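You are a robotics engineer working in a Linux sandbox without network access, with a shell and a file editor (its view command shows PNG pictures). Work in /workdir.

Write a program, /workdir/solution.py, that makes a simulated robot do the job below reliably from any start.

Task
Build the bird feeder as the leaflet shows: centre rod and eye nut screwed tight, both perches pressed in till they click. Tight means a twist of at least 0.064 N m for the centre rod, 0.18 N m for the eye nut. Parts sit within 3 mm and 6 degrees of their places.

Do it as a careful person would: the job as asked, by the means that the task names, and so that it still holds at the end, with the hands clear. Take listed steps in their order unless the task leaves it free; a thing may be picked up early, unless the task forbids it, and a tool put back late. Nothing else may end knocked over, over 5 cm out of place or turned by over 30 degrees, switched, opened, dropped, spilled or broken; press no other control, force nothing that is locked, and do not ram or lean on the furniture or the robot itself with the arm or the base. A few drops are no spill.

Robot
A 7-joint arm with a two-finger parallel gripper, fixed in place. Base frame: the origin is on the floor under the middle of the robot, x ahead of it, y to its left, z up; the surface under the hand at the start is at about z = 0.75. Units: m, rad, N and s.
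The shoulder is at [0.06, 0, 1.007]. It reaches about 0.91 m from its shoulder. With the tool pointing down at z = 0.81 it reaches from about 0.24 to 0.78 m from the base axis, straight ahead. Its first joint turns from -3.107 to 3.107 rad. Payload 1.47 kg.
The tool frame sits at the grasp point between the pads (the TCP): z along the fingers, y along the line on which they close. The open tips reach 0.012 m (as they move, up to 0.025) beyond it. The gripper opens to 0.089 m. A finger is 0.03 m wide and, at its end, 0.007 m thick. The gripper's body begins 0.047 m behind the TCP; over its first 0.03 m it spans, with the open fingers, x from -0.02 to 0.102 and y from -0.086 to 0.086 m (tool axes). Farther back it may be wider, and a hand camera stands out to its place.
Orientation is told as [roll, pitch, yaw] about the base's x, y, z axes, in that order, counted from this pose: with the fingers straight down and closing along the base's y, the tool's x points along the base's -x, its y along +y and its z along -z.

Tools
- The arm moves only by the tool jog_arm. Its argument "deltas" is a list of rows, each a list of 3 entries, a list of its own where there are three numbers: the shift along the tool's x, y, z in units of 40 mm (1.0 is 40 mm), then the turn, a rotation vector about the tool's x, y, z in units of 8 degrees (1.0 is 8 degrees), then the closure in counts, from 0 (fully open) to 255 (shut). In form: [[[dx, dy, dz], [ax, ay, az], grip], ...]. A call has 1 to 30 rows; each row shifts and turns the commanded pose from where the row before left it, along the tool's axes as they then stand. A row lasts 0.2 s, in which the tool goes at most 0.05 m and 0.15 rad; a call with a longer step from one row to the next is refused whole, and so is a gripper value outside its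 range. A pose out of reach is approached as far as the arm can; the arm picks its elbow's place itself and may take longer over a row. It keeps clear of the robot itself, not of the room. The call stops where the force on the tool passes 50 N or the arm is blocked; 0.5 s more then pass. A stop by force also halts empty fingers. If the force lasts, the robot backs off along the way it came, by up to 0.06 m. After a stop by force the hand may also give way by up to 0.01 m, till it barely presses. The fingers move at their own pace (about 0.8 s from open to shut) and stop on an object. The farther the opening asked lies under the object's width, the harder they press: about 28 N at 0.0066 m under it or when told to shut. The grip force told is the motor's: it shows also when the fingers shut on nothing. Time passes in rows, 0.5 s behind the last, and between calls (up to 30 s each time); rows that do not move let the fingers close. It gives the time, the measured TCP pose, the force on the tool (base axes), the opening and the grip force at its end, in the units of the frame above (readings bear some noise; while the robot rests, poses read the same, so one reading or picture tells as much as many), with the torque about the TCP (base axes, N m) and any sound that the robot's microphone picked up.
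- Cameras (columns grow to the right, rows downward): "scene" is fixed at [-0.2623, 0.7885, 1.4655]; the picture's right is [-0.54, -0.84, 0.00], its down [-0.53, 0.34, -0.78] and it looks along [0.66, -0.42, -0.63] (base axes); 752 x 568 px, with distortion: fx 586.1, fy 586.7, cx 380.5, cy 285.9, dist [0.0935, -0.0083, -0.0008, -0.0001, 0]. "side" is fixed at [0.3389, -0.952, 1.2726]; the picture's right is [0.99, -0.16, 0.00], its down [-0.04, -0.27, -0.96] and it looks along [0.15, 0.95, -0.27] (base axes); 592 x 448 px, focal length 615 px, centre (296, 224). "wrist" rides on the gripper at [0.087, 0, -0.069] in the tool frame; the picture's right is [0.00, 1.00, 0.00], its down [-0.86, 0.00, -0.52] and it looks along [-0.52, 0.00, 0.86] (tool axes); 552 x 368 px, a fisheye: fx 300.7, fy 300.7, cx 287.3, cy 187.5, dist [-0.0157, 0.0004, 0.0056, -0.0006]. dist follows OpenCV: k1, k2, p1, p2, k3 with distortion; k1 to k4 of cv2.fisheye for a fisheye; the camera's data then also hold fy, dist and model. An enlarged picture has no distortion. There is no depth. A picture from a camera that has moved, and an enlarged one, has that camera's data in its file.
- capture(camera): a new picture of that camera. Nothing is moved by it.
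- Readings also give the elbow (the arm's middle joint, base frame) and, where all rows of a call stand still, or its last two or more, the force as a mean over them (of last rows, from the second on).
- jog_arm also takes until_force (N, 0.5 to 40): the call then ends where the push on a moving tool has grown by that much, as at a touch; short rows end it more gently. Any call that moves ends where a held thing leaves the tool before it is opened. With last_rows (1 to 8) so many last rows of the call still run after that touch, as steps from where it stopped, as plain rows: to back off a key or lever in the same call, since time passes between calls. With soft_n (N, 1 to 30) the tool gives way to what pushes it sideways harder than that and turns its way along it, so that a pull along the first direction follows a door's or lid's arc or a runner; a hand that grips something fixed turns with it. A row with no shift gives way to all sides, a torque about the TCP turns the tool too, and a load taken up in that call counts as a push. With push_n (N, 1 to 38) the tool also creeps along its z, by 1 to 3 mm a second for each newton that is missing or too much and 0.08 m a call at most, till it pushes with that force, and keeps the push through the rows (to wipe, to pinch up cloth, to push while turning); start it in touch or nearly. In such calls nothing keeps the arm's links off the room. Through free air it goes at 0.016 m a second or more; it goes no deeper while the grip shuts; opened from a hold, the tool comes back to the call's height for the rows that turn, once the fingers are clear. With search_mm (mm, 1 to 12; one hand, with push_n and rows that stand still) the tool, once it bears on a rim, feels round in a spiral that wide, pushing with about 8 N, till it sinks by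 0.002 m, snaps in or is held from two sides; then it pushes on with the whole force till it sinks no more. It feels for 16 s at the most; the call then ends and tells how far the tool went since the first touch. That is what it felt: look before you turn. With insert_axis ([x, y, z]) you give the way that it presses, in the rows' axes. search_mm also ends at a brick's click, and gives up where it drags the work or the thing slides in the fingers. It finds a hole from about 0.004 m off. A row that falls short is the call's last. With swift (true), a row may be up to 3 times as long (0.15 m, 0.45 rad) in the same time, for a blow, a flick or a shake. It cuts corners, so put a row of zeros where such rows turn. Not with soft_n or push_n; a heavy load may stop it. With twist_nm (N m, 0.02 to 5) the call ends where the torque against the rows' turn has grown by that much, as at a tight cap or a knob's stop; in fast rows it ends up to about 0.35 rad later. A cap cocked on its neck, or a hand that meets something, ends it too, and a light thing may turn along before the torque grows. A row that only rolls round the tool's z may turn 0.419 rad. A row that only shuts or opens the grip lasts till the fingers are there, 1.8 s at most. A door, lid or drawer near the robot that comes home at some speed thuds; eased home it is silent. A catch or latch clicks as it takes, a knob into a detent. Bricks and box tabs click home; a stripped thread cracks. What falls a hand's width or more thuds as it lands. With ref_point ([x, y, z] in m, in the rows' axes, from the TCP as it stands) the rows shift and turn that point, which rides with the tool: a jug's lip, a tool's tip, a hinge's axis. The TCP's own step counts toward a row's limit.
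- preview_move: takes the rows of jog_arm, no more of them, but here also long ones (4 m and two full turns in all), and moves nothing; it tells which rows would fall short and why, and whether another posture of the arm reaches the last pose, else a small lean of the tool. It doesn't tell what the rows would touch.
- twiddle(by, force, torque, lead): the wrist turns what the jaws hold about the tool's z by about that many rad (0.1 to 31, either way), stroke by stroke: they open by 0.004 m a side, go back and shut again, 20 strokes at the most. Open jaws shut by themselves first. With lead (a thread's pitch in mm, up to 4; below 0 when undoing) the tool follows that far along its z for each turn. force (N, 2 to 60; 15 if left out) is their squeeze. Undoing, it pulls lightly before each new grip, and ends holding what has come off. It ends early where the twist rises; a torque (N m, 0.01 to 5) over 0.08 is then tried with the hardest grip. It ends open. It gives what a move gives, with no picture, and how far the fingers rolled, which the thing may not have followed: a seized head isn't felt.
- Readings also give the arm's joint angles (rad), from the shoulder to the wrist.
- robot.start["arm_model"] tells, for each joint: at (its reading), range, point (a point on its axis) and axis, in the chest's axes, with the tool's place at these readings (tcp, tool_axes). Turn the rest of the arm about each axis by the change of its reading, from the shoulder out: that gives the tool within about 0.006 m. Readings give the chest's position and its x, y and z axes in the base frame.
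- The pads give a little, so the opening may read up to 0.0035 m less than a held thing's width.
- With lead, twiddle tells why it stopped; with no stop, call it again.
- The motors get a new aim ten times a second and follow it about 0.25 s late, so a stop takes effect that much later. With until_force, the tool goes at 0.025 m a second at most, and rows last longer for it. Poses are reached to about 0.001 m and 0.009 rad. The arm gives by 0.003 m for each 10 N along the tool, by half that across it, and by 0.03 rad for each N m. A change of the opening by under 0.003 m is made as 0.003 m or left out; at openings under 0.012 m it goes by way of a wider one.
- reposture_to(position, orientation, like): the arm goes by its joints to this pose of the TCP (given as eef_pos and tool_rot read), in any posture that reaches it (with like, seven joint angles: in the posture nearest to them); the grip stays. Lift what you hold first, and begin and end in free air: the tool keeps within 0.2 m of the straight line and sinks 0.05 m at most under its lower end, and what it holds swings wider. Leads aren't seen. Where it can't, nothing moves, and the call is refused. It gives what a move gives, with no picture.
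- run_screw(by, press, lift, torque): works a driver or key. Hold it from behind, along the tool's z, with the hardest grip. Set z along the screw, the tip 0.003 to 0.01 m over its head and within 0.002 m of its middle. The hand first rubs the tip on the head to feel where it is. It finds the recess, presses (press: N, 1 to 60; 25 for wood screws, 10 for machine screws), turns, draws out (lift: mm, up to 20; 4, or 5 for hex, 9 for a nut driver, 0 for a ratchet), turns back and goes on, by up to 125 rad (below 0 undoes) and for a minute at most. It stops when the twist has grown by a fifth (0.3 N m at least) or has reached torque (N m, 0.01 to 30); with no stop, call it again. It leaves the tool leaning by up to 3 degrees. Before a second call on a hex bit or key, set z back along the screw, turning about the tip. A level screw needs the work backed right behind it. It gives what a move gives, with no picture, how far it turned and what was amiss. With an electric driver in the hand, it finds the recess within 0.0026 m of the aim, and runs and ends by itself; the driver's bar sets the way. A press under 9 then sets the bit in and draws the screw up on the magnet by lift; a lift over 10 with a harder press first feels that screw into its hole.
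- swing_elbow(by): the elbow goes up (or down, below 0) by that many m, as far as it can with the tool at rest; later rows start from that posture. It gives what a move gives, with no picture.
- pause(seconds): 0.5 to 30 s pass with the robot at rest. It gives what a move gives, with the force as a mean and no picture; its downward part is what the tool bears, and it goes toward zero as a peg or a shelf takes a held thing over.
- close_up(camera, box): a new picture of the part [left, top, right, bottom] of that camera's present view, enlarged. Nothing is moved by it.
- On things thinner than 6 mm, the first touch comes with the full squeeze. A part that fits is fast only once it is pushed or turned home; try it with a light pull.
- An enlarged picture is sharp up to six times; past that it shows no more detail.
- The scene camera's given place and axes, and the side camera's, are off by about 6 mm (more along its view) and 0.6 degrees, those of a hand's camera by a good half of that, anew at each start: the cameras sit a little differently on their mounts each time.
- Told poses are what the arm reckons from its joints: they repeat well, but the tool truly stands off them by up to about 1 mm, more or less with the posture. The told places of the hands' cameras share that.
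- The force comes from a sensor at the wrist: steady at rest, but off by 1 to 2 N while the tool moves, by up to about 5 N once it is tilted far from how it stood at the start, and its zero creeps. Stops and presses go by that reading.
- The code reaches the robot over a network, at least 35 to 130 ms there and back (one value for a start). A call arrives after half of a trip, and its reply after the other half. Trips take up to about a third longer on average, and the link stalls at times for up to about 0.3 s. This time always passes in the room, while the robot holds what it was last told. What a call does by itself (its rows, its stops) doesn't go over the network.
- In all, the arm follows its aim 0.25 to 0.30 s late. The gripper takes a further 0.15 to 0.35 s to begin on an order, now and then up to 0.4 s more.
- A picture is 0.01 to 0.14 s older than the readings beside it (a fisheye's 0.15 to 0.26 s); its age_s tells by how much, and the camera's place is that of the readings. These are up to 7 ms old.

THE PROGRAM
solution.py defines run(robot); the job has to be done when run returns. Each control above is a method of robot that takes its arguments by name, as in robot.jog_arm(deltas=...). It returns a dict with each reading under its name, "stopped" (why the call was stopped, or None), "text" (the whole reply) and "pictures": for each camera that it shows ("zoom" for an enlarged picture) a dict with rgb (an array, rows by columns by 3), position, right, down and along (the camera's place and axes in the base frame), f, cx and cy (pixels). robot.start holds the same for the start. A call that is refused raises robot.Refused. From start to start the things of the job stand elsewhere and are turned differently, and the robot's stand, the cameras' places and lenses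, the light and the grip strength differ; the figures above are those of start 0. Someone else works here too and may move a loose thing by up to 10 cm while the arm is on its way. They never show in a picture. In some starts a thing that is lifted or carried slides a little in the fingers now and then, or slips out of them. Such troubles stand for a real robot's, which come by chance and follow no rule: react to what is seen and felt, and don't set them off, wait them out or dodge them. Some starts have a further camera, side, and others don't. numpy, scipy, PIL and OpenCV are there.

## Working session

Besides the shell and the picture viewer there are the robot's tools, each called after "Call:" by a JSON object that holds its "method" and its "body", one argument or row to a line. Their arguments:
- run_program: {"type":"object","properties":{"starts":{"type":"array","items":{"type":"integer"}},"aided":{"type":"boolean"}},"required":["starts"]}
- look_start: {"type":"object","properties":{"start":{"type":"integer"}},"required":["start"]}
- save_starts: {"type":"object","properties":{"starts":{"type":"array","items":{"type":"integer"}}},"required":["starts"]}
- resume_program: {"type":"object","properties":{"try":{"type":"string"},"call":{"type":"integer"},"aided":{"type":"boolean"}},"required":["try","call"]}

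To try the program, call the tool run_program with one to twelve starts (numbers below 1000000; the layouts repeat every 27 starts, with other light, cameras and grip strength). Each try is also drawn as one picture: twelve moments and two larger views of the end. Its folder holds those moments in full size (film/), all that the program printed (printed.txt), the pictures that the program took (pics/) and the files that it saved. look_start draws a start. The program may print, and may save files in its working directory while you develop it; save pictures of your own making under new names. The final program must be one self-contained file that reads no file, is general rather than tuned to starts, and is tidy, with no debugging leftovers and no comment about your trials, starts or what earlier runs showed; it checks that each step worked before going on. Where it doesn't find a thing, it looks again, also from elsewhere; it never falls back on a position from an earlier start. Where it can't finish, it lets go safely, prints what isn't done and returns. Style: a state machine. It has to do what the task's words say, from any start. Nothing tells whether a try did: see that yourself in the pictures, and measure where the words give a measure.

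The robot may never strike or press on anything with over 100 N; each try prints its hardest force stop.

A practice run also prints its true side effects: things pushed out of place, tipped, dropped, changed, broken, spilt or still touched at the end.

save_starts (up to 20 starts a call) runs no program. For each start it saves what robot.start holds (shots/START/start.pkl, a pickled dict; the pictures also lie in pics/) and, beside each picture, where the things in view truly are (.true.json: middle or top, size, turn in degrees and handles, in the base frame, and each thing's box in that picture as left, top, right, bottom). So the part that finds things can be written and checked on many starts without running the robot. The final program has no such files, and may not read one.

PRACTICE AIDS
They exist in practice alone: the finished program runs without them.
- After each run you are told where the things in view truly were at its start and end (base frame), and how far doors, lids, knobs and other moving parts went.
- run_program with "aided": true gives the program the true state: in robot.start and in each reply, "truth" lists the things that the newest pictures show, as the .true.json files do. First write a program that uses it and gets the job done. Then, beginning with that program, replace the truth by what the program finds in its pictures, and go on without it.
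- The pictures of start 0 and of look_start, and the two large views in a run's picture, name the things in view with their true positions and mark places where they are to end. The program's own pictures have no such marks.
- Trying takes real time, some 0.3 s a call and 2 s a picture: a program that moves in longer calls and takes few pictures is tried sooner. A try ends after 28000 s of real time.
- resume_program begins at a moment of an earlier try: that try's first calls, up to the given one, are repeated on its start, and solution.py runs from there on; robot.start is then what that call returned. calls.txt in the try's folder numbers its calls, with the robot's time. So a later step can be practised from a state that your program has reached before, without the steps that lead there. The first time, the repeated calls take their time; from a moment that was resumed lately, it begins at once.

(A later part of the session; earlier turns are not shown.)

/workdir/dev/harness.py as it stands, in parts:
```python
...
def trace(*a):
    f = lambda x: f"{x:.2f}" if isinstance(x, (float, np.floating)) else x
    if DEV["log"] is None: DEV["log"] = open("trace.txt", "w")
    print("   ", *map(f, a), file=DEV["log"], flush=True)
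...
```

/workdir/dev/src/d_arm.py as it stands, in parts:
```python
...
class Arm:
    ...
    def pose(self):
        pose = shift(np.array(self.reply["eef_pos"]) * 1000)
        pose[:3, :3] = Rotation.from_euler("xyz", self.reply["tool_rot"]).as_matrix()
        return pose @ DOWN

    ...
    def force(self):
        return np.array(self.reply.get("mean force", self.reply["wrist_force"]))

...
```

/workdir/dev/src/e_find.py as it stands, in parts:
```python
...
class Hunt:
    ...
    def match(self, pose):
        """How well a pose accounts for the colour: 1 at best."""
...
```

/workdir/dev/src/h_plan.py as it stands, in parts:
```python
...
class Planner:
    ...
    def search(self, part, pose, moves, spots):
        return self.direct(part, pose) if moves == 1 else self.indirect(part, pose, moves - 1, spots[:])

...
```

```bash
cd /workdir/runs; cut -c1-200 018_start3/trace.txt | grep -v "^    stroke [0-9] " | sed -n '331,$p' | grep -v "^[a-z0-9\]]" | sed 's/heard: snap/S/g'
```

```text
    [513] t=854 press second perch
    press 10 1.67 [-0.52  1.23  1.67  0.31  0.07 -0.05] [ 1.32  2.63 -0.56] 8.80  S
    gap: 0.0088
grip_force: 28.1
joint angles: [1.48, 0.122, -0.37, 2.466, -0.038, 0.393, -1.204]
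elbow: [0.087, 0.0821, 1.2921]
joints allow a turn about the tool's z of: [4.712, -1.92]
chest position: [0.0001, 0.0001, 1.007]
chest axes: [[1.0, 0.0, -0.0001], [0.0, 1.0, -0.0001], [0.0001, 0.0001, 1.0]]
    press 15 1.48 [ 0.05  1.15  1.48  0.48  0.07 -0.16] [ 2.15  2.75 -0.4 ] 8.80  SS
    gap: 0.0088
grip_force: 28.1
joint angles: [1.475, 0.12, -0.367, 2.47, -0.045, 0.386, -1.197]
elbow: [0.087, 0.0821, 1.2921]
joints allow a turn about the tool's z of: [4.712, -1.92]
chest position: [0.0002, 0.0001, 1.007]
chest axes: [[1.0, 0.0, -0.0001], [0.0, 1.0, -0.0001], [0.0001, 0.0001, 1.0]]
    press 20 1.38 [ 0.05  1.13  1.38  0.42  0.07 -0.16] [1.49 1.16 0.4 ] 8.80  SS
    3]
finger_gap: 0.0088
grip_force: 27.8
joint angles: [1.468, 0.122, -0.36, 2.47, -0.042, 0.387, -1.201]
elbow: [0.087, 0.0821, 1.2921]
joints allow a turn about the tool's z of: [4.712, -1.92]
chest position: [0.0001, 0.0, 1.007]
chest axes: [[1.0, 0.0, -0.0001], [0.0, 1.0, 0.0], [0.0001, 0.0, 1.0]]
    press 25 1.09 [-0.06  1.4   1.09  0.6   0.19 -0.16] [-3.04 -8.48 21.46] 8.80  SS
    ap: 0.0088
grip_force: 27.4
joint angles: [1.466, 0.124, -0.358, 2.47, -0.044, 0.38, -1.199]
elbow: [0.087, 0.0829, 1.292]
joints allow a turn about the tool's z of: [4.712, -1.92]
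chest position: [-0.0001, -0.0004, 1.007]
chest axes: [[1.0, 0.0, 0.0002], [0.0, 1.0, 0.0005], [-0.0002, -0.0005, 1.0]]
    press 30 -5.21 [-0.83  2.61 -5.21  0.6   0.19 -0.16] [-3.59 -8.27 27.3 ] 8.80  SS
    p: 0.0088
grip_force: 28.3
joint angles: [1.459, 0.147, -0.349, 2.468, -0.024, 0.361, -1.211]
elbow: [0.0879, 0.089, 1.29]
joints allow a turn about the tool's z of: [4.538, -1.92]
chest position: [-0.0002, -0.0005, 1.007]
chest axes: [[1.0, 0.0, 0.0003], [0.0, 1.0, 0.0005], [-0.0003, -0.0005, 1.0]]
    [523] t=868 release second perch
    [525] t=872 check second perch
    check 0.93 [-0.05 -0.06  2.73  0.    0.23 -0.02] TRUE [1.2 0.9 2.5] tilt 12/0
    [527] t=878 choose second perch
    [527] t=878 locate roof
    (0.79, 0.82, 2)
    moved [ 0.68 -0.99 -1.23  0.08 -0.15  0.44]
    [531] t=886 take roof
    plan 0.11 True [ 0.   0.  41.5] [ 0.  0. -1.] 0.00
    hover 0.87 [ 0.27 -0.21  0.22  0.04  0.03 -0.06]
    gap 16.00 [-0.67 -0.28  0.04] [-0.19  0.65 -0.64 -0.11 -0.27 -0.1 ] None
    gripped 0.86 [-0.06  1.41  0.09  0.06  0.02 -0.05] 16.00 TRUE [0.3 0.6 1. ] tilt 0/0
    lifted 0.86 [-0.24  1.35 -0.59  0.09 -0.03 -0.04] 16.00 TRUE [0.5 0.4 0.6] tilt 0/0
    [540] t=901 carry roof
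    [543] t=914 line_up roof
    carried 0.88 [ 0.82 -1.21 -0.16  0.16  0.02  0.01] 16.00 TRUE [-0.6 -0.6  0.8] tilt 0/0
    floor 0.96 112.00 [ 0.22 -0.36 -0.54 -0.   -0.03  0.08]
    [546] t=915 lower roof
    over 41.80 [ 1.04 -0.21 41.8  -0.12 -0.13 -0.26] [-0.6 -0.4 -1.3] 16.00  SS
    down 0.90 [ 0.84  0.41  0.9   0.11 -0.02 -0.26] [0.  1.  1.3] 16.00  SS
    [548] t=920 release roof
    [550] t=923 check roof
    check 0.74 [ 0.02 -0.43  0.1   0.1  -0.09  0.05] TRUE [0.9 0.5 0.5] tilt 0/0
    [554] t=929 choose roof
    [554] t=929 locate eye nut
    (0.64, 0.79, 2)
    moved [ 1.33  2.26 -1.48  0.63 -2.1  -1.73]
    [561] t=942 take eye nut
    plan 0.58 False [ 0.   3.5 -3. ] [ 0.  1. -0.] -1.00
    hover 0.76 [-0.28 -0.21 -0.07 -0.04  0.04  0.22]
    gap 18.00 [-0.78 -0.01 -0.5 ] [ 0.1   0.39 -0.2   0.25  0.26  0.1 ] None
    gripped 0.75 [-1.48  0.15  2.29  0.08 -1.9   0.  ] 18.00 TRUE [1.6 0.4 0.3] tilt 105/105
    lifted 0.76 [-1.4   0.23  2.09  0.07 -1.78  0.  ] 18.00 TRUE [1.4 1.  0.7] tilt 105/105
    [570] t=959 carry eye nut
    [572] t=969 set_down eye nut
    carried 0.70 [ 0.96 -0.09  2.83 -0.18 -1.83  0.16] 18.00 TRUE [ 0.7 -0.8  0.1] tilt 102/103
    set 0.32 [-1.08 -0.14  0.32  0.05  0.28 -0.15] [-0.8 -0.6  0.2] 18.00 stopped in row 8: the force on the tool changed by SS
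    [575] t=973 release eye nut
    [577] t=976 locate eye nut
    (0.72, 0.8, 2)
    moved [ -0.35   1.35  -2.87   1.12  -2.14 177.52]
    [584] t=992 take eye nut
    plan 9.00 False [ 0.   -7.37 19.36] [ 0.    0.67 -0.74] -0.67
    hover 0.84 [-0.1   0.34 -0.12  0.03 -0.01 -0.28]
    gap 32.80 [-0.99 -0.07 -0.45] [-0.08  0.1   0.18 -0.24 -0.08 -0.  ] None
    gripped 0.78 [-0.26  0.32  0.27 -0.01 -0.24 -0.19] 32.80 TRUE [-1.2 -0.6 -1.1] tilt 102/101
    lifted 0.87 [-0.4   0.16  0.34 -0.11 -0.65 -0.02] 32.80 TRUE [-1.1 -1.  -2.1] tilt 102/101
    [593] t=1010 carry eye nut
    [595] t=1019 set_down eye nut
    carried 0.49 [-2.05 -0.26  0.08 -0.12 -1.89  0.28] 32.80 TRUE [-2.1 -0.4 -2.1] tilt 1/0
    set -1.74 [-0.33 -0.07 -1.74  0.02 -0.09 -0.14] [-0.9 -0.6  0.5] 32.80 stopped in row 8: the force on the tool changed by SS
    [598] t=1023 release eye nut
    [600] t=1026 locate eye nut
    (0.66, 0.77, 2)
    moved [ 1.03 -1.19  2.84  0.17 -0.41 -0.78]
    [607] t=1042 take eye nut
    plan 0.01 True [ 0.  0. 19.] [ 0.  0. -1.] 0.00
    hover 0.66 [ 0.61  0.25 -0.28  0.01  0.04 -0.78]
    gap 6.00 [-1.08  0.02 -0.45] [-0.56 -0.22  0.45  0.12 -0.02 -0.07] None
    gripped 0.85 [ 0.47 -0.65  0.03 -0.44 -1.5  -0.57] 6.00 TRUE [0.9 0.6 0.3] tilt 0/0
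    lifted 0.84 [ 0.62 -0.45  0.35 -0.33 -1.74 -0.57] 6.00 TRUE [0.4 0.8 0.4] tilt 0/0
    [616] t=1056 carry eye nut
    [617] t=1061 line_up eye nut
    carried 0.31 [ 0.57 -0.07  0.23  0.04  0.43 -0.  ] 6.00 TRUE [ 0.3 -0.   0.7] tilt 0/0
    floor 0.96 205.00 [-0.17 -0.44 -0.24 -0.   -0.    0.  ]
    [620] t=1062 lower eye nut
    over 7.37 [-0.1   0.51  7.37 -0.    0.31 -0.03] [-1.   0.1 -0.7] 6.00  SS
    down -2.34 [ 1.26  1.06 -2.34  0.17  0.19 -0.15] [ 1.7  1.  -0.6] 6.00  SS
    [622] t=1065 screw eye nut
    stroke 10 1.372 [-0.01, -0.33, 0.0] -6.54 [   1.39    1.6    -6.54    0.      0.16 -156.47] [ 1.3  2.6 -0.6] 6.00  SS
    stroke 11 1.361 [-0.09, -0.37, 0.01] -6.24 [   1.6     1.53   -6.24    0.14    0.27 -156.47] [ 1.   1.8 -1. ] 6.00  SS
    stroke 12 0.848 [-0.06, -0.19, -0.06] -7.54 [   1.08    1.87   -7.54    0.09    0.2  -126.32] [-0.4  1.1 -0.6] 6.00 stopped in row 15: the torque grew by the amount a SS
    [674] t=1206 tighten eye nut
    twist [0.03 0.03 0.02] SS
    twist [0.03 0.03 0.03] SS
    twist [0.04 0.04 0.04] SS
    twist [0.05 0.04 0.05] SS
    twist [0.05 0.05 0.04] SS
    twist [0.06 0.06 0.05] SS
    twist [0.06 0.06 0.06] SS
    twist [0.07 0.08 0.07] SS
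    twist [0.09 0.08 0.07] SS
    twist [0.1  0.09 0.09] SS
    twist [0.12 0.09 0.08] SS
    twist [0.1  0.1  0.11] SS
    twist [0.1  0.12 0.1 ] SS
    twist [0.11 0.11 0.11] SS
    twist [0.16 0.13 0.13] SS
    twist [0.1  0.14 0.15] SS
    twist [0.15 0.13 0.13] SS
    twist [0.18 0.16 0.14] SS
    twist [0.15 0.16 0.15] SS
    twist [0.19 0.17 0.16] SS
    [754] t=1278 release eye nut
    [756] t=1282 check eye nut
    check 0.87 [ -0.39  -0.32   0.43  -0.34   0.29 -14.4 ] TRUE [1.1 0.9 1. ] tilt 0/0
    [758] t=1286 choose eye nut
    end 1286.00
```

View /workdir/runs/018_start3/film.png

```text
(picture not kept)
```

```bash
cd /workdir/runs; f() { sed -n "$2,$3p" $1/replies.txt | sed -e 's/| joint angles.*//' -e 's/eef_pos/P/; s/tool_rot/R/; s/wrist_force/F/; s/finger_gap/gap/' | cut -c1-420; }; f 018_start3 481 490; echo; grep -h "heard" 018_start*/replies.txt | sed -e 's/| clock.*heard/ heard/' | cut -c1-260; grep -h "^    press\|^    down.*\|press .*perch" 018_start0/trace.txt 018_start5/trace.txt | grep -A5 perch | cut -c1-150
```

```text
481 jog_arm {'until_force': 5} 4 clock: 803.0 | P: [0.3931, 0.5218, 0.8125] | R: [-0.177, 0.004, -0.787] | F: [-0.6, -0.3, 0.8] | moment: [0.05, -0.15, -0.01] | gap: 0.0088 | grip_force: 28.0 
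482 jog_arm {'until_force': 10} 5 clock: 804.7 | P: [0.393, 0.5217, 0.8125] | R: [-0.175, 0.004, -0.787] | F: [-0.8, -0.7, 1.1] | moment: [0.05, -0.1, 0.0] | gap: 0.0088 | grip_force: 27.9 
483 jog_arm {} 2 clock: 805.8 | P: [0.393, 0.5218, 0.8125] | R: [-0.175, 0.004, -0.787] | F: [-0.8, -0.5, 0.3] | mean force: [-0.68, -0.53, 0.43] | moment: [0.06, -0.13, -0.01] | gap: 0.0088 | grip_force: 28.4 
484 jog_arm {'until_force': 15} 5 clock: 807.6 | P: [0.393, 0.5219, 0.8125] | R: [-0.175, 0.004, -0.787] | F: [-0.2, 0.0, 0.7] | moment: [0.07, -0.17, -0.01] | gap: 0.0088 | grip_force: 27.8 
485 jog_arm {} 2 clock: 808.8 | P: [0.393, 0.5219, 0.8125] | R: [-0.175, 0.004, -0.787] | F: [-0.3, -0.2, 0.3] | mean force: [-0.25, -0.13, 0.39] | moment: [0.08, -0.16, -0.01] | gap: 0.0088 | grip_force: 27.7 
486 jog_arm {'until_force': 20} 5 clock: 810.4 | P: [0.393, 0.5219, 0.8124] | R: [-0.173, 0.004, -0.787] | F: [-3.8, -6.0, 16.2] | moment: [-0.1, 0.0, -0.06] | gap: 0.0088 | grip_force: 28.0 
487 jog_arm {} 2 clock: 811.5 | P: [0.3931, 0.522, 0.8124] | R: [-0.173, 0.004, -0.787] | F: [-3.7, -5.8, 15.8] | mean force: [-3.79, -5.81, 15.84] | moment: [-0.06, 0.02, -0.07] | gap: 0.0088 | grip_force: 27.5 
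488 jog_arm {'until_force': 25} 5 clock: 813.2 | P: [0.3921, 0.522, 0.8072] | R: [-0.173, 0.003, -0.785] | F: [-8.1, -10.9, 24.2] | moment: [-0.15, 0.01, -0.01] | gap: 0.0088 | grip_force: 27.9 
489 jog_arm {} 2 clock: 814.3 | P: [0.3923, 0.5222, 0.8071] | R: [-0.173, 0.005, -0.785] | F: [-7.6, -10.4, 23.9] | mean force: [-7.78, -10.55, 24.01] | moment: [-0.15, 0.02, -0.02] | gap: 0.0088 | grip_force: 28.1 
490 jog_arm {} 1 clock: 816.3 | P: [0.393, 0.5222, 0.8065] | R: [-0.175, 0.004, -0.787] | F: [-0.8, -0.6, 0.0] | mean force: [-0.88, -0.72, 0.81] | moment: [0.09, -0.11, 0.0] | gap: 0.0128 | grip_force: 0.0 

513 jog_arm {'until_force': 10} 5 clock: 790.9 | eef_pos: [0.5338, 0.4515, 0.812] | tool_rot: [-0.175, -0.005, -0.783] | wrist_force: [-0.1, -1.7, 0.7] | moment: [0.02, 0.04, 0.01] | finger_gap: 0.0088 | grip_force: 27.8 | joint angles: [0.627, 1.021, 0.281, 0
555 jog_arm {'until_force': 20} 5 clock: 851.1 | eef_pos: [0.4098, 0.3289, 0.8116] | tool_rot: [0.178, -0.004, -0.786] | wrist_force: [-1.1, 0.5, 1.7] | moment: [-0.02, 0.07, 0.0] | finger_gap: 0.0091 | grip_force: 27.7 | joint angles: [0.284, 0.22, 0.454, 2.3
672 jog_arm {} 30 clock: 1064.5 | eef_pos: [0.2536, 0.4532, 0.9798] | tool_rot: [0.002, 0.035, -2.829] | wrist_force: [-0.3, 0.2, -0.6] | moment: [-0.02, 0.0, 0.01] | finger_gap: 0.0 | grip_force: 22.5 | joint angles: [0.852, 0.056, 0.333, 1.946, -0.051, 1.122
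484 jog_arm {'until_force': 15} 5 clock: 807.6 | eef_pos: [0.393, 0.5219, 0.8125] | tool_rot: [-0.175, 0.004, -0.787] | wrist_force: [-0.2, 0.0, 0.7] | moment: [0.07, -0.17, -0.01] | finger_gap: 0.0088 | grip_force: 27.8 | joint angles: [1.367, 0.911, -0.604, 
516 jog_arm {'until_force': 15} 5 clock: 857.9 | eef_pos: [0.2683, 0.3991, 0.8129] | tool_rot: [0.182, -0.001, -0.789] | wrist_force: [0.9, 1.0, 1.0] | moment: [0.1, -0.17, 0.01] | finger_gap: 0.0088 | grip_force: 27.5 | joint angles: [1.475, 0.124, -0.367, 2.
452 jog_arm {'until_force': 20} 5 clock: 732.6 | eef_pos: [0.3923, 0.4524, 0.813] | tool_rot: [-0.176, 0.0, -0.785] | wrist_force: [-0.8, -0.5, 0.6] | moment: [-0.05, 0.06, 0.01] | finger_gap: 0.0091 | grip_force: 28.2 | joint angles: [0.698, 0.628, 0.284, 1.6
484 jog_arm {'until_force': 15} 5 clock: 781.8 | eef_pos: [0.2687, 0.3288, 0.8128] | tool_rot: [0.178, 0.0, -0.784] | wrist_force: [0.5, 0.0, 0.1] | moment: [0.01, 0.06, 0.03] | finger_gap: 0.0087 | grip_force: 27.4 | joint angles: [0.702, -0.059, 0.316, 2.683
    [512] t=789 press first perch
    press 10 2.73 [ 0.7  -0.07  2.73  0.09 -0.37  0.26] [ 1.49 -2.02  0.03] 8.80  heard: snap
    press 15 2.73 [ 0.7  -0.07  2.73  0.09 -0.37  0.26] [ 1.81 -1.71 -0.17] 8.80  heard: snap
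    press 20 2.63 [ 0.7   0.11  2.63  0.2  -0.37  0.26] [-3.29 -7.58 14.34] 8.80  heard: snap
    press 25 -0.38 [ 0.42  0.31 -0.38  0.38 -0.37  0.26] [ -7.68 -11.31  24.53] 8.80  heard: snap
    press 30 -3.30 [ 0.15 -0.11 -3.3   0.61 -0.2   0.32] [-13.1  -15.5   35.36] 8.80  heard: snap
--
    [550] t=844 press second perch
    press 10 3.02 [ 0.33  0.45  3.02  0.19 -0.13  0.13] [-0.32  0.08  0.71] 8.80  heard: snap
    press 15 3.02 [ 0.54 -0.05  3.02  0.19 -0.13  0.13] [0.38 0.57 0.47] 8.80  heard: snap
    press 20 2.12 [-0.13  0.52  2.12  0.19 -0.25  0.13] [-0.51  0.54  0.65] 9.10  heard: snapheard: snap
    press 25 1.73 [-0.18  0.81  1.73  0.42 -0.3   0.19] [-7.54 -7.04 20.76] 9.10  heard: snapheard: snap
    press 30 -3.46 [ 0.12  2.03 -3.47  0.47 -0.19  0.25] [-10.5   -9.66  31.06] 8.80  heard: snapheard: snap
--
    [447] t=725 press first perch
    press 10 2.07 [0.29 0.08 2.07 0.   0.06 0.02] [ 0.09 -0.17  0.2 ] 9.10  
    press 15 2.07 [0.22 0.15 2.07 0.   0.06 0.02] [0.07 0.04 0.05] 9.10  
    press 20 2.08 [ 0.01 -0.1   2.08 -0.11  0.06  0.02] [-1.04 -0.38  0.32] 9.10  heard: snap
    press 25 2.08 [ 0.08  0.25  2.08 -0.11  0.06  0.02] [-5.9  -7.69 17.7 ] 9.10  heard: snap
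    press 30 -4.73 [-0.62 -0.71 -4.73  0.    0.06  0.02] [ -9.52 -11.64  25.36] 8.70  heard: snap
--
    [481] t=778 press second perch
    press 10 2.44 [-0.31  0.18  2.44  0.17 -0.08  0.04] [ 0.53 -0.11  0.31] 8.70  heard: snap
    press 15 2.24 [-0.38  0.39  2.24  0.17 -0.08  0.04] [ 0.37 -0.16 -0.1 ] 8.70  heard: snapheard: snap
    press 20 2.14 [-0.38  0.39  2.14  0.17 -0.08  0.04] [ 0.49 -0.03  0.09] 8.70  heard: snapheard: snap
    press 25 0.45 [-0.21  1.04  0.45  0.4  -0.2   0.16] [-5.87 -7.39 20.22] 8.70  heard: snapheard: snap
    press 30 -4.44 [-0.73  1.83 -4.45  0.46 -0.08  0.04] [ -6.9  -12.95  33.8 ] 8.70  heard: snapheard: snap
```

```bash
cd /workdir/runs; grep "^    stroke" 018_start3/trace.txt | cut -c1-130; ls 018_start3 | head -5; cat 018_start3/printed.txt | head; tail -3 018_start0/replies.txt | cut -c1-700; tail -3 018_start1/replies.txt | cut -c1-900
```

```text
    stroke 0 1.264 [0.05, 0.04, -0.02] -1.01 [   1.58    0.39   -1.01    0.8    -0.24 -158.86] [0.  0.4 0.7] 12.10  
    stroke 1 1.262 [0.09, -0.14, -0.01] -1.61 [   2.33    0.91   -1.6     1.23    0.09 -158.74] [ 0.9 -0.1  0.5] 12.10  
    stroke 2 1.26 [0.08, 0.04, -0.02] -3.01 [   1.65    0.24   -3.01    0.71   -0.17 -158.63] [ 0.2 -0.7  0.7] 12.10  
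    stroke 3 1.246 [0.08, 0.03, 0.0] -3.11 [   1.58    0.4    -3.11    0.37   -0.15 -158.46] [-0.1 -0.2 -0.1] 12.10  
    stroke 4 1.264 [0.03, -0.05, -0.01] -3.11 [   1.44    0.58   -3.11    0.68   -0.01 -158.69] [-0.1 -0.2  0.1] 12.10  
    stroke 5 1.264 [0.17, 0.0, -0.01] -3.01 [   1.36    0.35   -3.01    0.56   -0.28 -158.69] [-0.2  0.3 -0.1] 12.10  
    stroke 6 1.264 [0.09, -0.06, -0.01] -3.41 [   1.88    0.3    -3.41    0.55   -0.2  -158.75] [-0.2 -0.5 -0.2] 12.10  
    stroke 7 1.248 [0.04, -0.06, -0.01] -5.71 [   1.67    0.74   -5.71    0.3     0.25 -158.58] [ 1.4  0.6 -0.1] 12.10  
    stroke 8 1.257 [0.03, -0.07, -0.01] -6.01 [   1.29    0.57   -6.01    0.22    0.23 -158.58] [-0.1  0.3 -1.7] 12.10  
    stroke 9 1.25 [0.06, -0.07, -0.02] -5.81 [   1.08    0.35   -5.81    0.22    0.23 -158.58] [ 0.1  0.5 -2.2] 12.10  
    stroke 10 1.251 [0.1, -0.07, 0.0] -7.71 [   2.03    0.45   -7.71    0.55   -0.2  -158.86] [-0.1  0.  -2.1] 12.10  
    stroke 11 1.262 [0.04, -0.02, -0.02] -7.11 [   1.97    0.23   -7.11    0.39   -0.23 -158.86] [-0.4 -0.3  0.1] 12.10 stopped in
    stroke 0 1.358 [0.07, -0.07, -0.02] -1.74 [   0.09    0.68   -1.74   -0.17    0.2  -156.19] [-1.4  2.6 -0.9] 6.00  heard: snap
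    stroke 1 1.361 [-0.01, -0.21, 0.0] -2.34 [   0.92    1.25   -2.34   -0.      0.57 -156.19] [ 0.4  3.9 -0.9] 6.00  heard: snaph
    stroke 2 1.367 [-0.03, -0.17, 0.01] -2.64 [   0.6     1.48   -2.64    0.08    0.58 -156.19] [ 1.   3.1 -0.7] 6.00  heard: snap
    stroke 3 1.375 [0.0, -0.23, 0.01] -2.44 [   0.75    0.91   -2.44    0.08    0.58 -156.47] [ 1.3  3.7 -0.7] 6.00  heard: snaphe
    stroke 4 1.363 [0.0, -0.16, 0.01] -2.44 [   1.34    1.72   -2.44   -0.05    0.39 -156.36] [ 0.7  2.9 -0.6] 6.00  heard: snaphe
    stroke 5 1.361 [-0.01, -0.17, 0.02] -5.14 [   1.17    1.53   -5.14    0.14    0.27 -156.13] [ 1.6  3.  -0.9] 6.00  heard: snap
    stroke 6 1.368 [-0.06, -0.21, 0.01] -4.94 [   1.49    1.68   -4.94    0.11    0.43 -156.24] [ 0.9  2.5 -0.6] 6.00  heard: snap
    stroke 7 1.36 [-0.08, -0.17, 0.01] -4.94 [   1.38    1.46   -4.94    0.14    0.27 -156.24] [ 1.2  3.2 -0.7] 6.00  heard: snaph
    stroke 8 1.361 [-0.02, -0.19, 0.01] -4.93 [   1.23    1.32   -4.93    0.28    0.38 -156.19] [ 1.5  2.9 -0.7] 6.00  heard: snap
    stroke 9 1.37 [-0.1, -0.14, 0.01] -5.94 [   0.92    1.39   -5.94    0.11    0.43 -156.59] [ 1.2  3.8 -1. ] 6.00  heard: snaphe
    stroke 10 1.372 [-0.01, -0.33, 0.0] -6.54 [   1.39    1.6    -6.54    0.      0.16 -156.47] [ 1.3  2.6 -0.6] 6.00  heard: snap
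    stroke 11 1.361 [-0.09, -0.37, 0.01] -6.24 [   1.6     1.53   -6.24    0.14    0.27 -156.47] [ 1.   1.8 -1. ] 6.00  heard: sna
    stroke 12 0.848 [-0.06, -0.19, -0.06] -7.54 [   1.08    1.87   -7.54    0.09    0.2  -126.32] [-0.4  1.1 -0.6] 6.00 stopped in
calls.txt
ck_0000_calibrate.bin
ck_0000_find_board.bin
ck_0010_survey.bin
ck_0020_choose.bin
670 jog_arm {} 2 clock: 1062.2 | eef_pos: [0.2261, 0.4604, 0.8297] | tool_rot: [-0.007, 0.038, -3.091] | wrist_force: [-0.2, 0.0, -0.6] | mean force: [-0.11, -0.09, -0.64] | moment: [0.0, 0.01, 0.01] | finger_gap: 0.0061 | grip_force: 27.4 | joint angles: [0.922, 0.26, 0.319, 2.164, -0.173, 0.717, 1.311] | elbow: [0.1211, 0.1081, 1.2768] | joints allow a turn about the tool's z of: [1.92, -4.887] | chest position: [-0.0001, -0.0, 1.007] | chest axes: [[1.0, 0.0, 0.0], [0.0, 1.0, 0.0], [0.0, 0.0, 1.0]]
671 close_up {'camera': 'wrist', 'box': [240, 197, 332, 319]} 0 4.15 times; it has an f, cx and cy of its own
672 jog_arm {} 30 clock: 1064.5 | eef_pos: [0.2536, 0.4532, 0.9798] | tool_rot: [0.002, 0.035, -2.829] | wrist_force: [-0.3, 0.2, -0.6] | moment: [-0.02, 0.0, 0.01] | finger_gap: 0.0 | grip_force: 22.5 | joint angles: [0.852, 0.056, 0.333, 1.946, -0.051, 1.122, 0.894] | elbow: [0.09, 0.061, 1.297] | joints allow a turn about the tool's z of: [2.094, -3.84] | chest position: [-0.0001, -0.0, 1.007] | chest axes: [[1.0, 0.0, 0.0], [0.0, 1.0, 0.0], [0.0, 0.0, 1.0]] | heard: thud | stopped in row 8: the held thing left the tool; the commanded pose is now the measured one
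130 close_up {'camera': 'wrist', 'box': [199, 104, 372, 274]} 0 3.00 times; it has an f, cx and cy of its own
131 jog_arm {} 9 clock: 256.1 | eef_pos: [0.429, 0.4286, 0.9732] | tool_rot: [0.096, 0.108, -2.894] | wrist_force: [0.2, 0.1, -0.2] | moment: [-0.02, 0.03, 0.0] | finger_gap: 0.016 | grip_force: 0.0 | joint angles: [3.06, -0.929, -1.588, 1.578, -1.063, 1.609, 1.241] | elbow: [0.2991, 0.033, 1.1817] | out of reach, approached as far as the arm can: row 5 (row 5: joint 1 at its end (1 is at the shoulder); short by 0.022 m and 0.052 rad) | joints allow a turn about the tool's z of: [1.745, -4.189] | chest position: [-0.0001, 0.0, 1.0068] | chest axes: [[1.0, 0.0001, 0.0], [-0.0001, 1.0, 0.0], [0.0, 0.0, 1.0]]
132 jog_arm {} 4 clock: 257.0 | eef_pos: [0.4269, 0.4316, 0.9713] | tool_rot: [0.089, 0.117, -2.896] | wrist_force: [0.2, 0.2, 0.1] | moment: [-0.04, 0.02, -0.02] | finger_gap: 0.016 | grip_force: 0.2 | joint angles: [3.058, -0.953, -1.567, 1.588, -1.093, 1.613, 1.262] | elbow: [0.302, 0.0319, 1.1769] | out of reach, approached as far as the arm can: row 1 (row 1: joint 1 at its end (1 is at the shoulder); short by 0.026 m and 0.052 rad) | joints allow a turn about the tool's z of: [1.745, -4.363] | chest position: [-0.0001, 0.0, 1.0068] | chest axes: [[1.0, 0.0, 0.0], [0.0, 1.0, 0.0], [0.0, 0.0, 1.0]]
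```

```bash
cd /workdir/runs; python - <<'E'
import re
for r in ['018_start1']:
    for l in open(r+'/replies.txt'):
        m=re.search(r'joint angles: (\[.*?\])',l)
        n=int(l.split()[0])
        if m and (n<52 or n%8==0 or n>124): print(n,l.split()[1],l.split('clock')[0].split()[-1],re.search(r'eef_pos: (\[.*?\])',l).group(1),m.group(1),re.search(r'elbow: (\[.*?\])',l).group(1))
E
python - <<'E'
import re,numpy as np
for r in ['018_start0','018_start3','018_start5']:
    J=np.array([eval(m.group(1)) for l in open('/workdir/runs/'+r+'/replies.txt') if (m:=re.search(r'joint angles: (\[.*?\])',l))])
    print(r,J.min(0),J.max(0)); print(J[::25,2])
E
```

```text
1 jog_arm 14 [0.317, 0.3156, 0.995] [1.634, -0.297, -0.675, 2.194, -0.199, 1.187, -2.047] [0.0962, -0.0439, 1.2989]
3 jog_arm 16 [0.4015, 0.3132, 1.011] [1.461, -0.202, -0.815, 2.126, 0.232, 1.04, -1.342] [0.0949, -0.0278, 1.3011]
5 jog_arm 15 [0.4497, 0.348, 1.003] [1.405, 0.094, -0.7, 1.878, 0.065, 1.084, 0.021] [0.104, 0.0609, 1.2951]
7 jog_arm 18 [0.5044, 0.2452, 0.9753] [1.264, 0.318, -0.953, 1.749, 0.417, 1.351, 0.756] [0.1371, 0.102, 1.276]
9 jog_arm 16 [0.3955, 0.29, 1.01] [1.941, 0.213, -1.251, 1.803, 0.024, 1.489, 2.454] [0.0781, 0.0912, 1.29]
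11 jog_arm 30 [0.145, 0.5253, 1.0384] [2.55, -0.18, -0.965, 2.089, -0.71, 0.866, 1.173] [0.1029, 0.0231, 1.301]
13 jog_arm 9 [0.2999, 0.3691, 1.0386] [2.126, -0.817, -0.85, 2.423, -1.051, 1.026, 0.983] [0.1939, -0.141, 1.2331]
15 jog_arm 10 [0.4546, 0.2128, 1.0382] [1.829, -1.161, -1.012, 2.379, -1.127, 1.126, 0.468] [0.1689, -0.2381, 1.1491]
17 jog_arm 9 [0.6096, 0.0566, 1.0383] [1.845, -1.264, -1.22, 1.95, -1.127, 1.222, -0.033] [0.182, -0.25, 1.113]
21 jog_arm 21 [0.1999, 0.3665, 1.0208] [2.096, -0.564, -0.597, 2.367, -0.703, 1.196, 1.435] [0.1461, -0.089, 1.2779]
22 jog_arm 1 [0.202, 0.3652, 1.0206] [2.093, -0.569, -0.599, 2.37, -0.707, 1.196, 1.431] [0.1459, -0.0909, 1.277]
23 jog_arm 2 [0.2019, 0.3653, 1.0206] [2.093, -0.569, -0.599, 2.37, -0.707, 1.196, 1.431] [0.146, -0.09, 1.2768]
25 jog_arm 16 [0.1924, 0.4487, 1.0017] [2.475, 0.166, -1.241, 1.852, 0.098, 1.34, -0.557] [0.039, 0.0791, 1.2931]
27 jog_arm 20 [0.2075, 0.3666, 0.9148] [2.124, -0.29, -0.897, 2.384, -0.274, 0.963, 1.939] [0.1221, -0.0231, 1.297]
28 jog_arm 1 [0.2049, 0.367, 0.9147] [2.117, -0.3, -0.885, 2.395, -0.286, 0.955, 1.953] [0.123, -0.0261, 1.2971]
29 jog_arm 2 [0.2051, 0.367, 0.9147] [2.117, -0.3, -0.885, 2.395, -0.286, 0.955, 1.953] [0.123, -0.0261, 1.2971]
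31 jog_arm 10 [0.2056, 0.3659, 0.8677] [2.138, -0.171, -0.941, 2.461, -0.192, 0.794, 1.869] [0.1062, 0.0061, 1.3011]
32 jog_arm 1 [0.2057, 0.366, 0.8677] [2.136, -0.173, -0.941, 2.461, -0.194, 0.791, 1.871] [0.1062, 0.0061, 1.3011]
34 jog_arm 5 [0.206, 0.366, 0.8925] [2.138, -0.248, -0.925, 2.426, -0.255, 0.885, 1.92] [0.118, -0.012, 1.299]
35 jog_arm 2 [0.206, 0.3659, 0.8923] [2.138, -0.248, -0.925, 2.426, -0.253, 0.885, 1.92] [0.1172, -0.0118, 1.2988]
37 jog_arm 30 [0.3834, 0.324, 1.0437] [2.567, -0.883, -1.222, 1.834, -0.813, 1.662, -0.62] [0.2669, -0.0748, 1.2072]
38 jog_arm 7 [0.4042, 0.3185, 0.9049] [2.567, -1.084, -1.426, 2.054, -1.072, 1.466, -0.859] [0.3031, -0.0948, 1.151]
39 jog_arm 2 [0.4041, 0.3183, 0.9052] [2.567, -1.084, -1.426, 2.053, -1.072, 1.468, -0.859] [0.3031, -0.0948, 1.151]
42 jog_arm 2 [0.4033, 0.3183, 0.8931] [2.571, -1.087, -1.449, 2.072, -1.094, 1.447, -0.857] [0.304, -0.0949, 1.1489]
43 jog_arm 4 [0.4039, 0.3182, 0.8875] [2.573, -1.089, -1.463, 2.077, -1.101, 1.435, -0.855] [0.3049, -0.0941, 1.148]
44 jog_arm 1 [0.4039, 0.3182, 0.8875] [2.573, -1.087, -1.463, 2.077, -1.101, 1.435, -0.855] [0.3049, -0.0941, 1.148]
45 jog_arm 3 [0.4025, 0.3204, 0.879] [2.581, -1.079, -1.489, 2.08, -1.098, 1.408, -0.853] [0.3051, -0.0921, 1.1491]
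46 jog_arm 1 [0.4025, 0.3203, 0.879] [2.581, -1.079, -1.489, 2.082, -1.098, 1.408, -0.853] [0.3051, -0.0921, 1.1491]
47 jog_arm 12 [0.4038, 0.3193, 0.8787] [2.571, -0.675, -1.66, 2.122, -0.775, 1.103, 1.211] [0.245, -0.057, 1.2329]
48 jog_arm 1 [0.4038, 0.3193, 0.8787] [2.569, -0.675, -1.66, 2.122, -0.775, 1.101, 1.211] [0.245, -0.057, 1.2329]
49 jog_arm 8 [0.4026, 0.3204, 0.8786] [2.597, -1.194, -1.442, 2.072, -1.178, 1.506, -1.705] [0.3178, -0.095, 1.1209]
50 jog_arm 1 [0.4033, 0.3198, 0.8785] [2.595, -1.194, -1.442, 2.072, -1.178, 1.506, -1.707] [0.3179, -0.0959, 1.121]
51 jog_arm 16 [0.4024, 0.3198, 0.8784] [2.574, -0.681, -1.66, 2.121, -0.775, 1.108, 1.206] [0.2471, -0.0569, 1.2321]
56 jog_arm 1 [0.403, 0.3198, 0.8784] [2.567, -0.688, -1.651, 2.124, -0.787, 1.108, 1.213] [0.247, -0.0589, 1.2311]
64 jog_arm 16 [0.4031, 0.3199, 0.8757] [2.574, -0.712, -1.655, 2.119, -0.805, 1.121, 1.232] [0.252, -0.0612, 1.226]
72 jog_arm 16 [0.4027, 0.3196, 0.8761] [2.569, -0.73, -1.641, 2.121, -0.826, 1.133, 1.244] [0.2549, -0.063, 1.223]
80 jog_arm 1 [0.4025, 0.3201, 0.875] [2.601, -1.23, -1.435, 2.073, -1.206, 1.529, -1.693] [0.3219, -0.0959, 1.1112]
88 jog_arm 1 [0.4028, 0.3201, 0.8745] [2.606, -1.236, -1.433, 2.072, -1.211, 1.536, -1.686] [0.3221, -0.095, 1.1099]
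96 jog_arm 1 [0.4027, 0.3208, 0.8734] [2.609, -1.246, -1.431, 2.07, -1.218, 1.543, -1.682] [0.3241, -0.0952, 1.1071]
104 jog_arm 1 [0.4024, 0.3202, 0.8732] [2.59, -1.173, -1.463, 2.084, -1.169, 1.47, -1.094] [0.3161, -0.0961, 1.126]
112 jog_arm 1 [0.4024, 0.3202, 0.8732] [2.587, -1.154, -1.47, 2.086, -1.157, 1.452, -0.979] [0.3129, -0.096, 1.1299]
120 jog_arm 1 [0.4024, 0.3203, 0.8732] [2.585, -1.148, -1.473, 2.087, -1.154, 1.447, -0.866] [0.3128, -0.096, 1.132]
125 jog_arm 1 [0.4023, 0.3204, 0.8731] [2.583, -1.14, -1.477, 2.087, -1.147, 1.436, -0.805] [0.3121, -0.0961, 1.1339]
126 jog_arm 1 [0.4024, 0.3204, 0.8731] [2.583, -1.14, -1.477, 2.087, -1.147, 1.436, -0.805] [0.3121, -0.0961, 1.1339]
127 jog_arm 1 [0.4024, 0.3204, 0.8732] [2.583, -1.14, -1.477, 2.087, -1.147, 1.436, -0.805] [0.3121, -0.0961, 1.1339]
128 jog_arm 5 [0.4018, 0.3204, 0.9036] [2.578, -1.119, -1.414, 2.056, -1.098, 1.491, -0.819] [0.3079, -0.0951, 1.1421]
129 jog_arm 19 [0.4879, 0.3447, 1.0052] [2.964, -0.782, -1.806, 1.363, -0.648, 1.669, 0.768] [0.2811, 0.0121, 1.206]
131 jog_arm 9 [0.429, 0.4286, 0.9732] [3.06, -0.929, -1.588, 1.578, -1.063, 1.609, 1.241] [0.2991, 0.033, 1.1817]
132 jog_arm 4 [0.4269, 0.4316, 0.9713] [3.058, -0.953, -1.567, 1.588, -1.093, 1.613, 1.262] [0.302, 0.0319, 1.1769]
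018_start0 [-0.038 -0.206 -1.086  0.578 -0.696  0.297 -2.513] [2.042 1.251 0.565 2.468 0.888 2.264 2.662]
[ 0.098 -0.958 -0.368 -0.586 -0.634 -0.693 -0.775 -0.583 -0.367 -0.648
 -0.354 -0.527  0.04  -0.323 -0.054 -0.07  -0.333  0.284  0.452  0.499
  0.328  0.457]
018_start3 [ 0.62  -0.674 -1.761  0.658 -0.881  0.361 -2.737] [2.157 1.285 0.724 2.758 0.766 2.028 2.482]
[ 0.038 -0.185 -0.173 -0.628 -0.677 -0.796 -0.557 -0.524 -0.714 -0.354
 -0.618 -0.709 -0.555 -0.578 -1.401 -0.717 -0.667 -0.646  0.192  0.122
 -0.22   0.017 -0.227 -0.251 -0.281]
018_start5 [ 0.035 -1.143 -1.597  0.635 -1.061 -1.559 -2.176] [2.463 1.056 0.649 2.922 0.67  1.82  2.745]
[-0.616 -0.874 -0.841 -1.304 -0.276 -0.454 -0.241  0.079 -0.244  0.01
  0.052  0.565  0.45   0.372  0.281  0.314  0.646 -0.45  -1.237 -1.311
 -1.382 -1.56 ]
```

```bash
cd /workdir/runs; cat > /workdir/dev/slides.py <<'E'
import re,sys,glob,numpy as np
for d in sorted(sum([glob.glob(f'/workdir/runs/{r}*') for r in sys.argv[1:]],[])):
    part=''; last=None; out=[]
    for l in open(d+'/trace.txt'):
        m=re.match(r'\s+\[(\d+)\] t=\d+ (\w+) (.*)',l)
        if m: part=m.group(3); call=m.group(1)
        m=re.match(r'\s+(gripped|lifted|carried) .*TRUE \[(.*)\] tilt (\S+)/(\S+)',l)
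        if m:
            v=np.array(m.group(2).split(),float)
            t=abs(float(m.group(3))-float(m.group(4))) if m.group(3)!='None' and 'perch' not in part else 0
            if np.abs(v).max()>2.2 or t>2.5: out.append(f'{call} {part} {m.group(1)} {v} tilt {m.group(3)}/{m.group(4)}')
    print(d.split('/')[-1],*out,sep='\n   ')
E
python /workdir/dev/slides.py 018; sed -n '568,590p' 018_start5/replies.txt | sed -e 's/| finger_gap.*joint angles/ J/; s/| elbow.*//' | cut -c1-260
```

```text
018_start0
   188 seed wedge carried [ 0.3 -0.   3.4] tilt 5/0
   282 first pane carried [ 1.3 -0.   0.5] tilt 3/0
   396 second trough board lifted [-1.5 -0.3 -2.3] tilt 1/0
018_start1
018_start3
018_start5
   305 first trough board carried [2.3 0.4 0.9] tilt 1/0
568 jog_arm {'twist_nm': 0.05} 16 clock: 930.3 | eef_pos: [0.3311, 0.391, 0.9534] | tool_rot: [-0.005, -0.006, 2.63] | wrist_force: [3.1, -1.3, -0.9] | moment: [-0.07, 0.02, 0.02]  J: [2.372, 0.506, -1.597, 2.018, 0.555, 1.192, 1.061] 
569 jog_arm {} 1 clock: 931.8 | eef_pos: [0.3307, 0.3918, 0.9536] | tool_rot: [-0.005, -0.002, 2.628] | wrist_force: [0.7, 0.0, -0.3] | mean force: [1.34, -0.37, -0.33] | moment: [0.0, 0.09, 0.02]  J: [2.37, 0.508, -1.593, 2.014, 0.553, 1.194, 1.065] 
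570 jog_arm {} 8 clock: 934.1 | eef_pos: [0.3303, 0.3918, 0.9537] | tool_rot: [0.003, 0.005, -0.504] | wrist_force: [0.8, 0.2, 0.2] | moment: [-0.04, 0.11, 0.02]  J: [2.105, 0.084, -1.166, 2.042, 0.094, 1.068, -1.742] 
571 jog_arm {} 1 clock: 935.5 | eef_pos: [0.3301, 0.3916, 0.9531] | tool_rot: [0.002, 0.005, -0.508] | wrist_force: [0.0, -0.6, -0.3] | mean force: [0.36, -0.18, -0.18] | moment: [-0.08, 0.11, -0.01]  J: [2.103, 0.084, -1.164, 2.042, 0.094, 1.068, -1.738] 
572 jog_arm {'twist_nm': 0.05} 16 clock: 937.5 | eef_pos: [0.3308, 0.3919, 0.9532] | tool_rot: [0.002, 0.007, -1.273] | wrist_force: [0.9, 0.1, -0.3] | moment: [0.0, 0.11, -0.01]  J: [2.166, 0.098, -1.232, 2.044, 0.11, 1.065, -0.988] 
573 jog_arm {} 1 clock: 938.5 | eef_pos: [0.3308, 0.392, 0.9531] | tool_rot: [0.002, 0.005, -1.328] | wrist_force: [0.9, 0.2, 0.1] | moment: [-0.01, 0.07, 0.05]  J: [2.169, 0.098, -1.234, 2.044, 0.11, 1.063, -0.932] 
574 jog_arm {} 1 clock: 939.3 | eef_pos: [0.3308, 0.392, 0.9531] | tool_rot: [0.002, 0.007, -1.328] | wrist_force: [0.9, 0.2, 0.1] | mean force: [0.88, 0.25, 0.14] | moment: [-0.01, 0.08, 0.03]  J: [2.168, 0.098, -1.234, 2.044, 0.11, 1.063, -0.932] 
575 jog_arm {} 1 clock: 940.1 | eef_pos: [0.3308, 0.392, 0.9531] | tool_rot: [0.001, 0.005, -1.328] | wrist_force: [0.7, 0.3, 0.1] | mean force: [0.91, 0.26, 0.15] | moment: [-0.03, 0.07, 0.03]  J: [2.168, 0.098, -1.234, 2.044, 0.11, 1.065, -0.932] 
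576 jog_arm {} 1 clock: 941.0 | eef_pos: [0.3308, 0.392, 0.9531] | tool_rot: [0.001, 0.007, -1.328] | wrist_force: [0.8, 0.4, 0.2] | mean force: [0.88, 0.28, 0.15] | moment: [-0.04, 0.08, 0.03]  J: [2.168, 0.098, -1.234, 2.044, 0.11, 1.065, -0.932] 
577 jog_arm {} 1 clock: 941.8 | eef_pos: [0.3309, 0.392, 0.9531] | tool_rot: [0.002, 0.007, -1.391] | wrist_force: [1.0, 0.4, -0.3] | moment: [-0.03, 0.09, 0.05]  J: [2.171, 0.098, -1.237, 2.044, 0.11, 1.063, -0.867] 
578 jog_arm {} 1 clock: 942.7 | eef_pos: [0.3309, 0.392, 0.9531] | tool_rot: [0.002, 0.007, -1.391] | wrist_force: [1.0, 0.3, -0.3] | mean force: [0.98, 0.37, -0.33] | moment: [-0.03, 0.08, 0.04]  J: [2.171, 0.098, -1.237, 2.044, 0.11, 1.063, -0.869] 
579 jog_arm {} 1 clock: 943.5 | eef_pos: [0.3309, 0.392, 0.9532] | tool_rot: [0.002, 0.007, -1.391] | wrist_force: [1.0, 0.4, -0.4] | mean force: [0.99, 0.36, -0.32] | moment: [-0.03, 0.08, 0.04]  J: [2.171, 0.098, -1.237, 2.044, 0.11, 1.063, -0.869] 
580 jog_arm {} 1 clock: 944.3 | eef_pos: [0.3309, 0.392, 0.9532] | tool_rot: [0.002, 0.007, -1.391] | wrist_force: [1.1, 0.4, -0.3] | mean force: [0.99, 0.38, -0.33] | moment: [-0.03, 0.09, 0.04]  J: [2.171, 0.098, -1.237, 2.044, 0.11, 1.063, -0.869] 
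581 jog_arm {} 1 clock: 945.2 | eef_pos: [0.331, 0.392, 0.9531] | tool_rot: [0.002, 0.007, -1.447] | wrist_force: [1.1, 0.3, 0.2] | moment: [-0.02, 0.09, 0.04]  J: [2.173, 0.099, -1.241, 2.044, 0.112, 1.063, -0.813] 
582 jog_arm {} 1 clock: 946.0 | eef_pos: [0.3309, 0.392, 0.9531] | tool_rot: [0.002, 0.007, -1.447] | wrist_force: [1.0, 0.3, 0.3] | mean force: [1.09, 0.31, 0.29] | moment: [-0.03, 0.08, 0.03]  J: [2.173, 0.099, -1.239, 2.044, 0.112, 1.063, -0.813] 
583 jog_arm {} 1 clock: 946.9 | eef_pos: [0.3309, 0.392, 0.9531] | tool_rot: [0.002, 0.007, -1.447] | wrist_force: [1.1, 0.3, 0.3] | mean force: [1.08, 0.29, 0.28] | moment: [-0.03, 0.1, 0.03]  J: [2.173, 0.099, -1.239, 2.044, 0.112, 1.063, -0.813] 
584 jog_arm {} 1 clock: 947.7 | eef_pos: [0.3309, 0.392, 0.9531] | tool_rot: [0.002, 0.007, -1.447] | wrist_force: [1.0, 0.2, 0.3] | mean force: [1.09, 0.26, 0.29] | moment: [-0.02, 0.08, 0.04]  J: [2.173, 0.099, -1.239, 2.044, 0.112, 1.063, -0.813] 
585 jog_arm {} 1 clock: 948.5 | eef_pos: [0.331, 0.392, 0.9531] | tool_rot: [0.002, 0.007, -1.511] | wrist_force: [0.9, 0.3, 0.2] | moment: [-0.02, 0.07, 0.04]  J: [2.176, 0.099, -1.243, 2.044, 0.112, 1.063, -0.75] 
586 jog_arm {} 1 clock: 949.4 | eef_pos: [0.331, 0.392, 0.9531] | tool_rot: [0.002, 0.007, -1.511] | wrist_force: [1.1, 0.2, 0.1] | mean force: [1.03, 0.19, 0.08] | moment: [-0.01, 0.08, 0.03]  J: [2.176, 0.099, -1.243, 2.044, 0.112, 1.063, -0.75] 
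587 jog_arm {} 1 clock: 950.2 | eef_pos: [0.331, 0.392, 0.9531] | tool_rot: [0.002, 0.007, -1.511] | wrist_force: [1.0, 0.3, 0.1] | mean force: [1.05, 0.19, 0.1] | moment: [-0.02, 0.07, 0.03]  J: [2.176, 0.099, -1.243, 2.044, 0.112, 1.063, -0.75] 
588 jog_arm {} 1 clock: 951.1 | eef_pos: [0.331, 0.392, 0.9531] | tool_rot: [0.002, 0.007, -1.511] | wrist_force: [1.1, 0.1, 0.1] | mean force: [1.05, 0.18, 0.08] | moment: [0.0, 0.08, 0.03]  J: [2.176, 0.099, -1.243, 2.044, 0.112, 1.063, -0.75] 
589 jog_arm {} 1 clock: 951.9 | eef_pos: [0.3311, 0.392, 0.9531] | tool_rot: [0.002, 0.007, -1.566] | wrist_force: [1.1, 0.1, 0.0] | moment: [0.01, 0.1, 0.05]  J: [2.178, 0.101, -1.246, 2.044, 0.113, 1.063, -0.696] 
590 jog_arm {} 1 clock: 952.8 | eef_pos: [0.3311, 0.392, 0.9531] | tool_rot: [0.002, 0.007, -1.566] | wrist_force: [1.0, 0.3, -0.2] | mean force: [1.09, 0.18, -0.16] | moment: [-0.03, 0.08, 0.04]  J: [2.178, 0.101, -1.246, 2.044, 0.113, 1.063, -0.696] 
```

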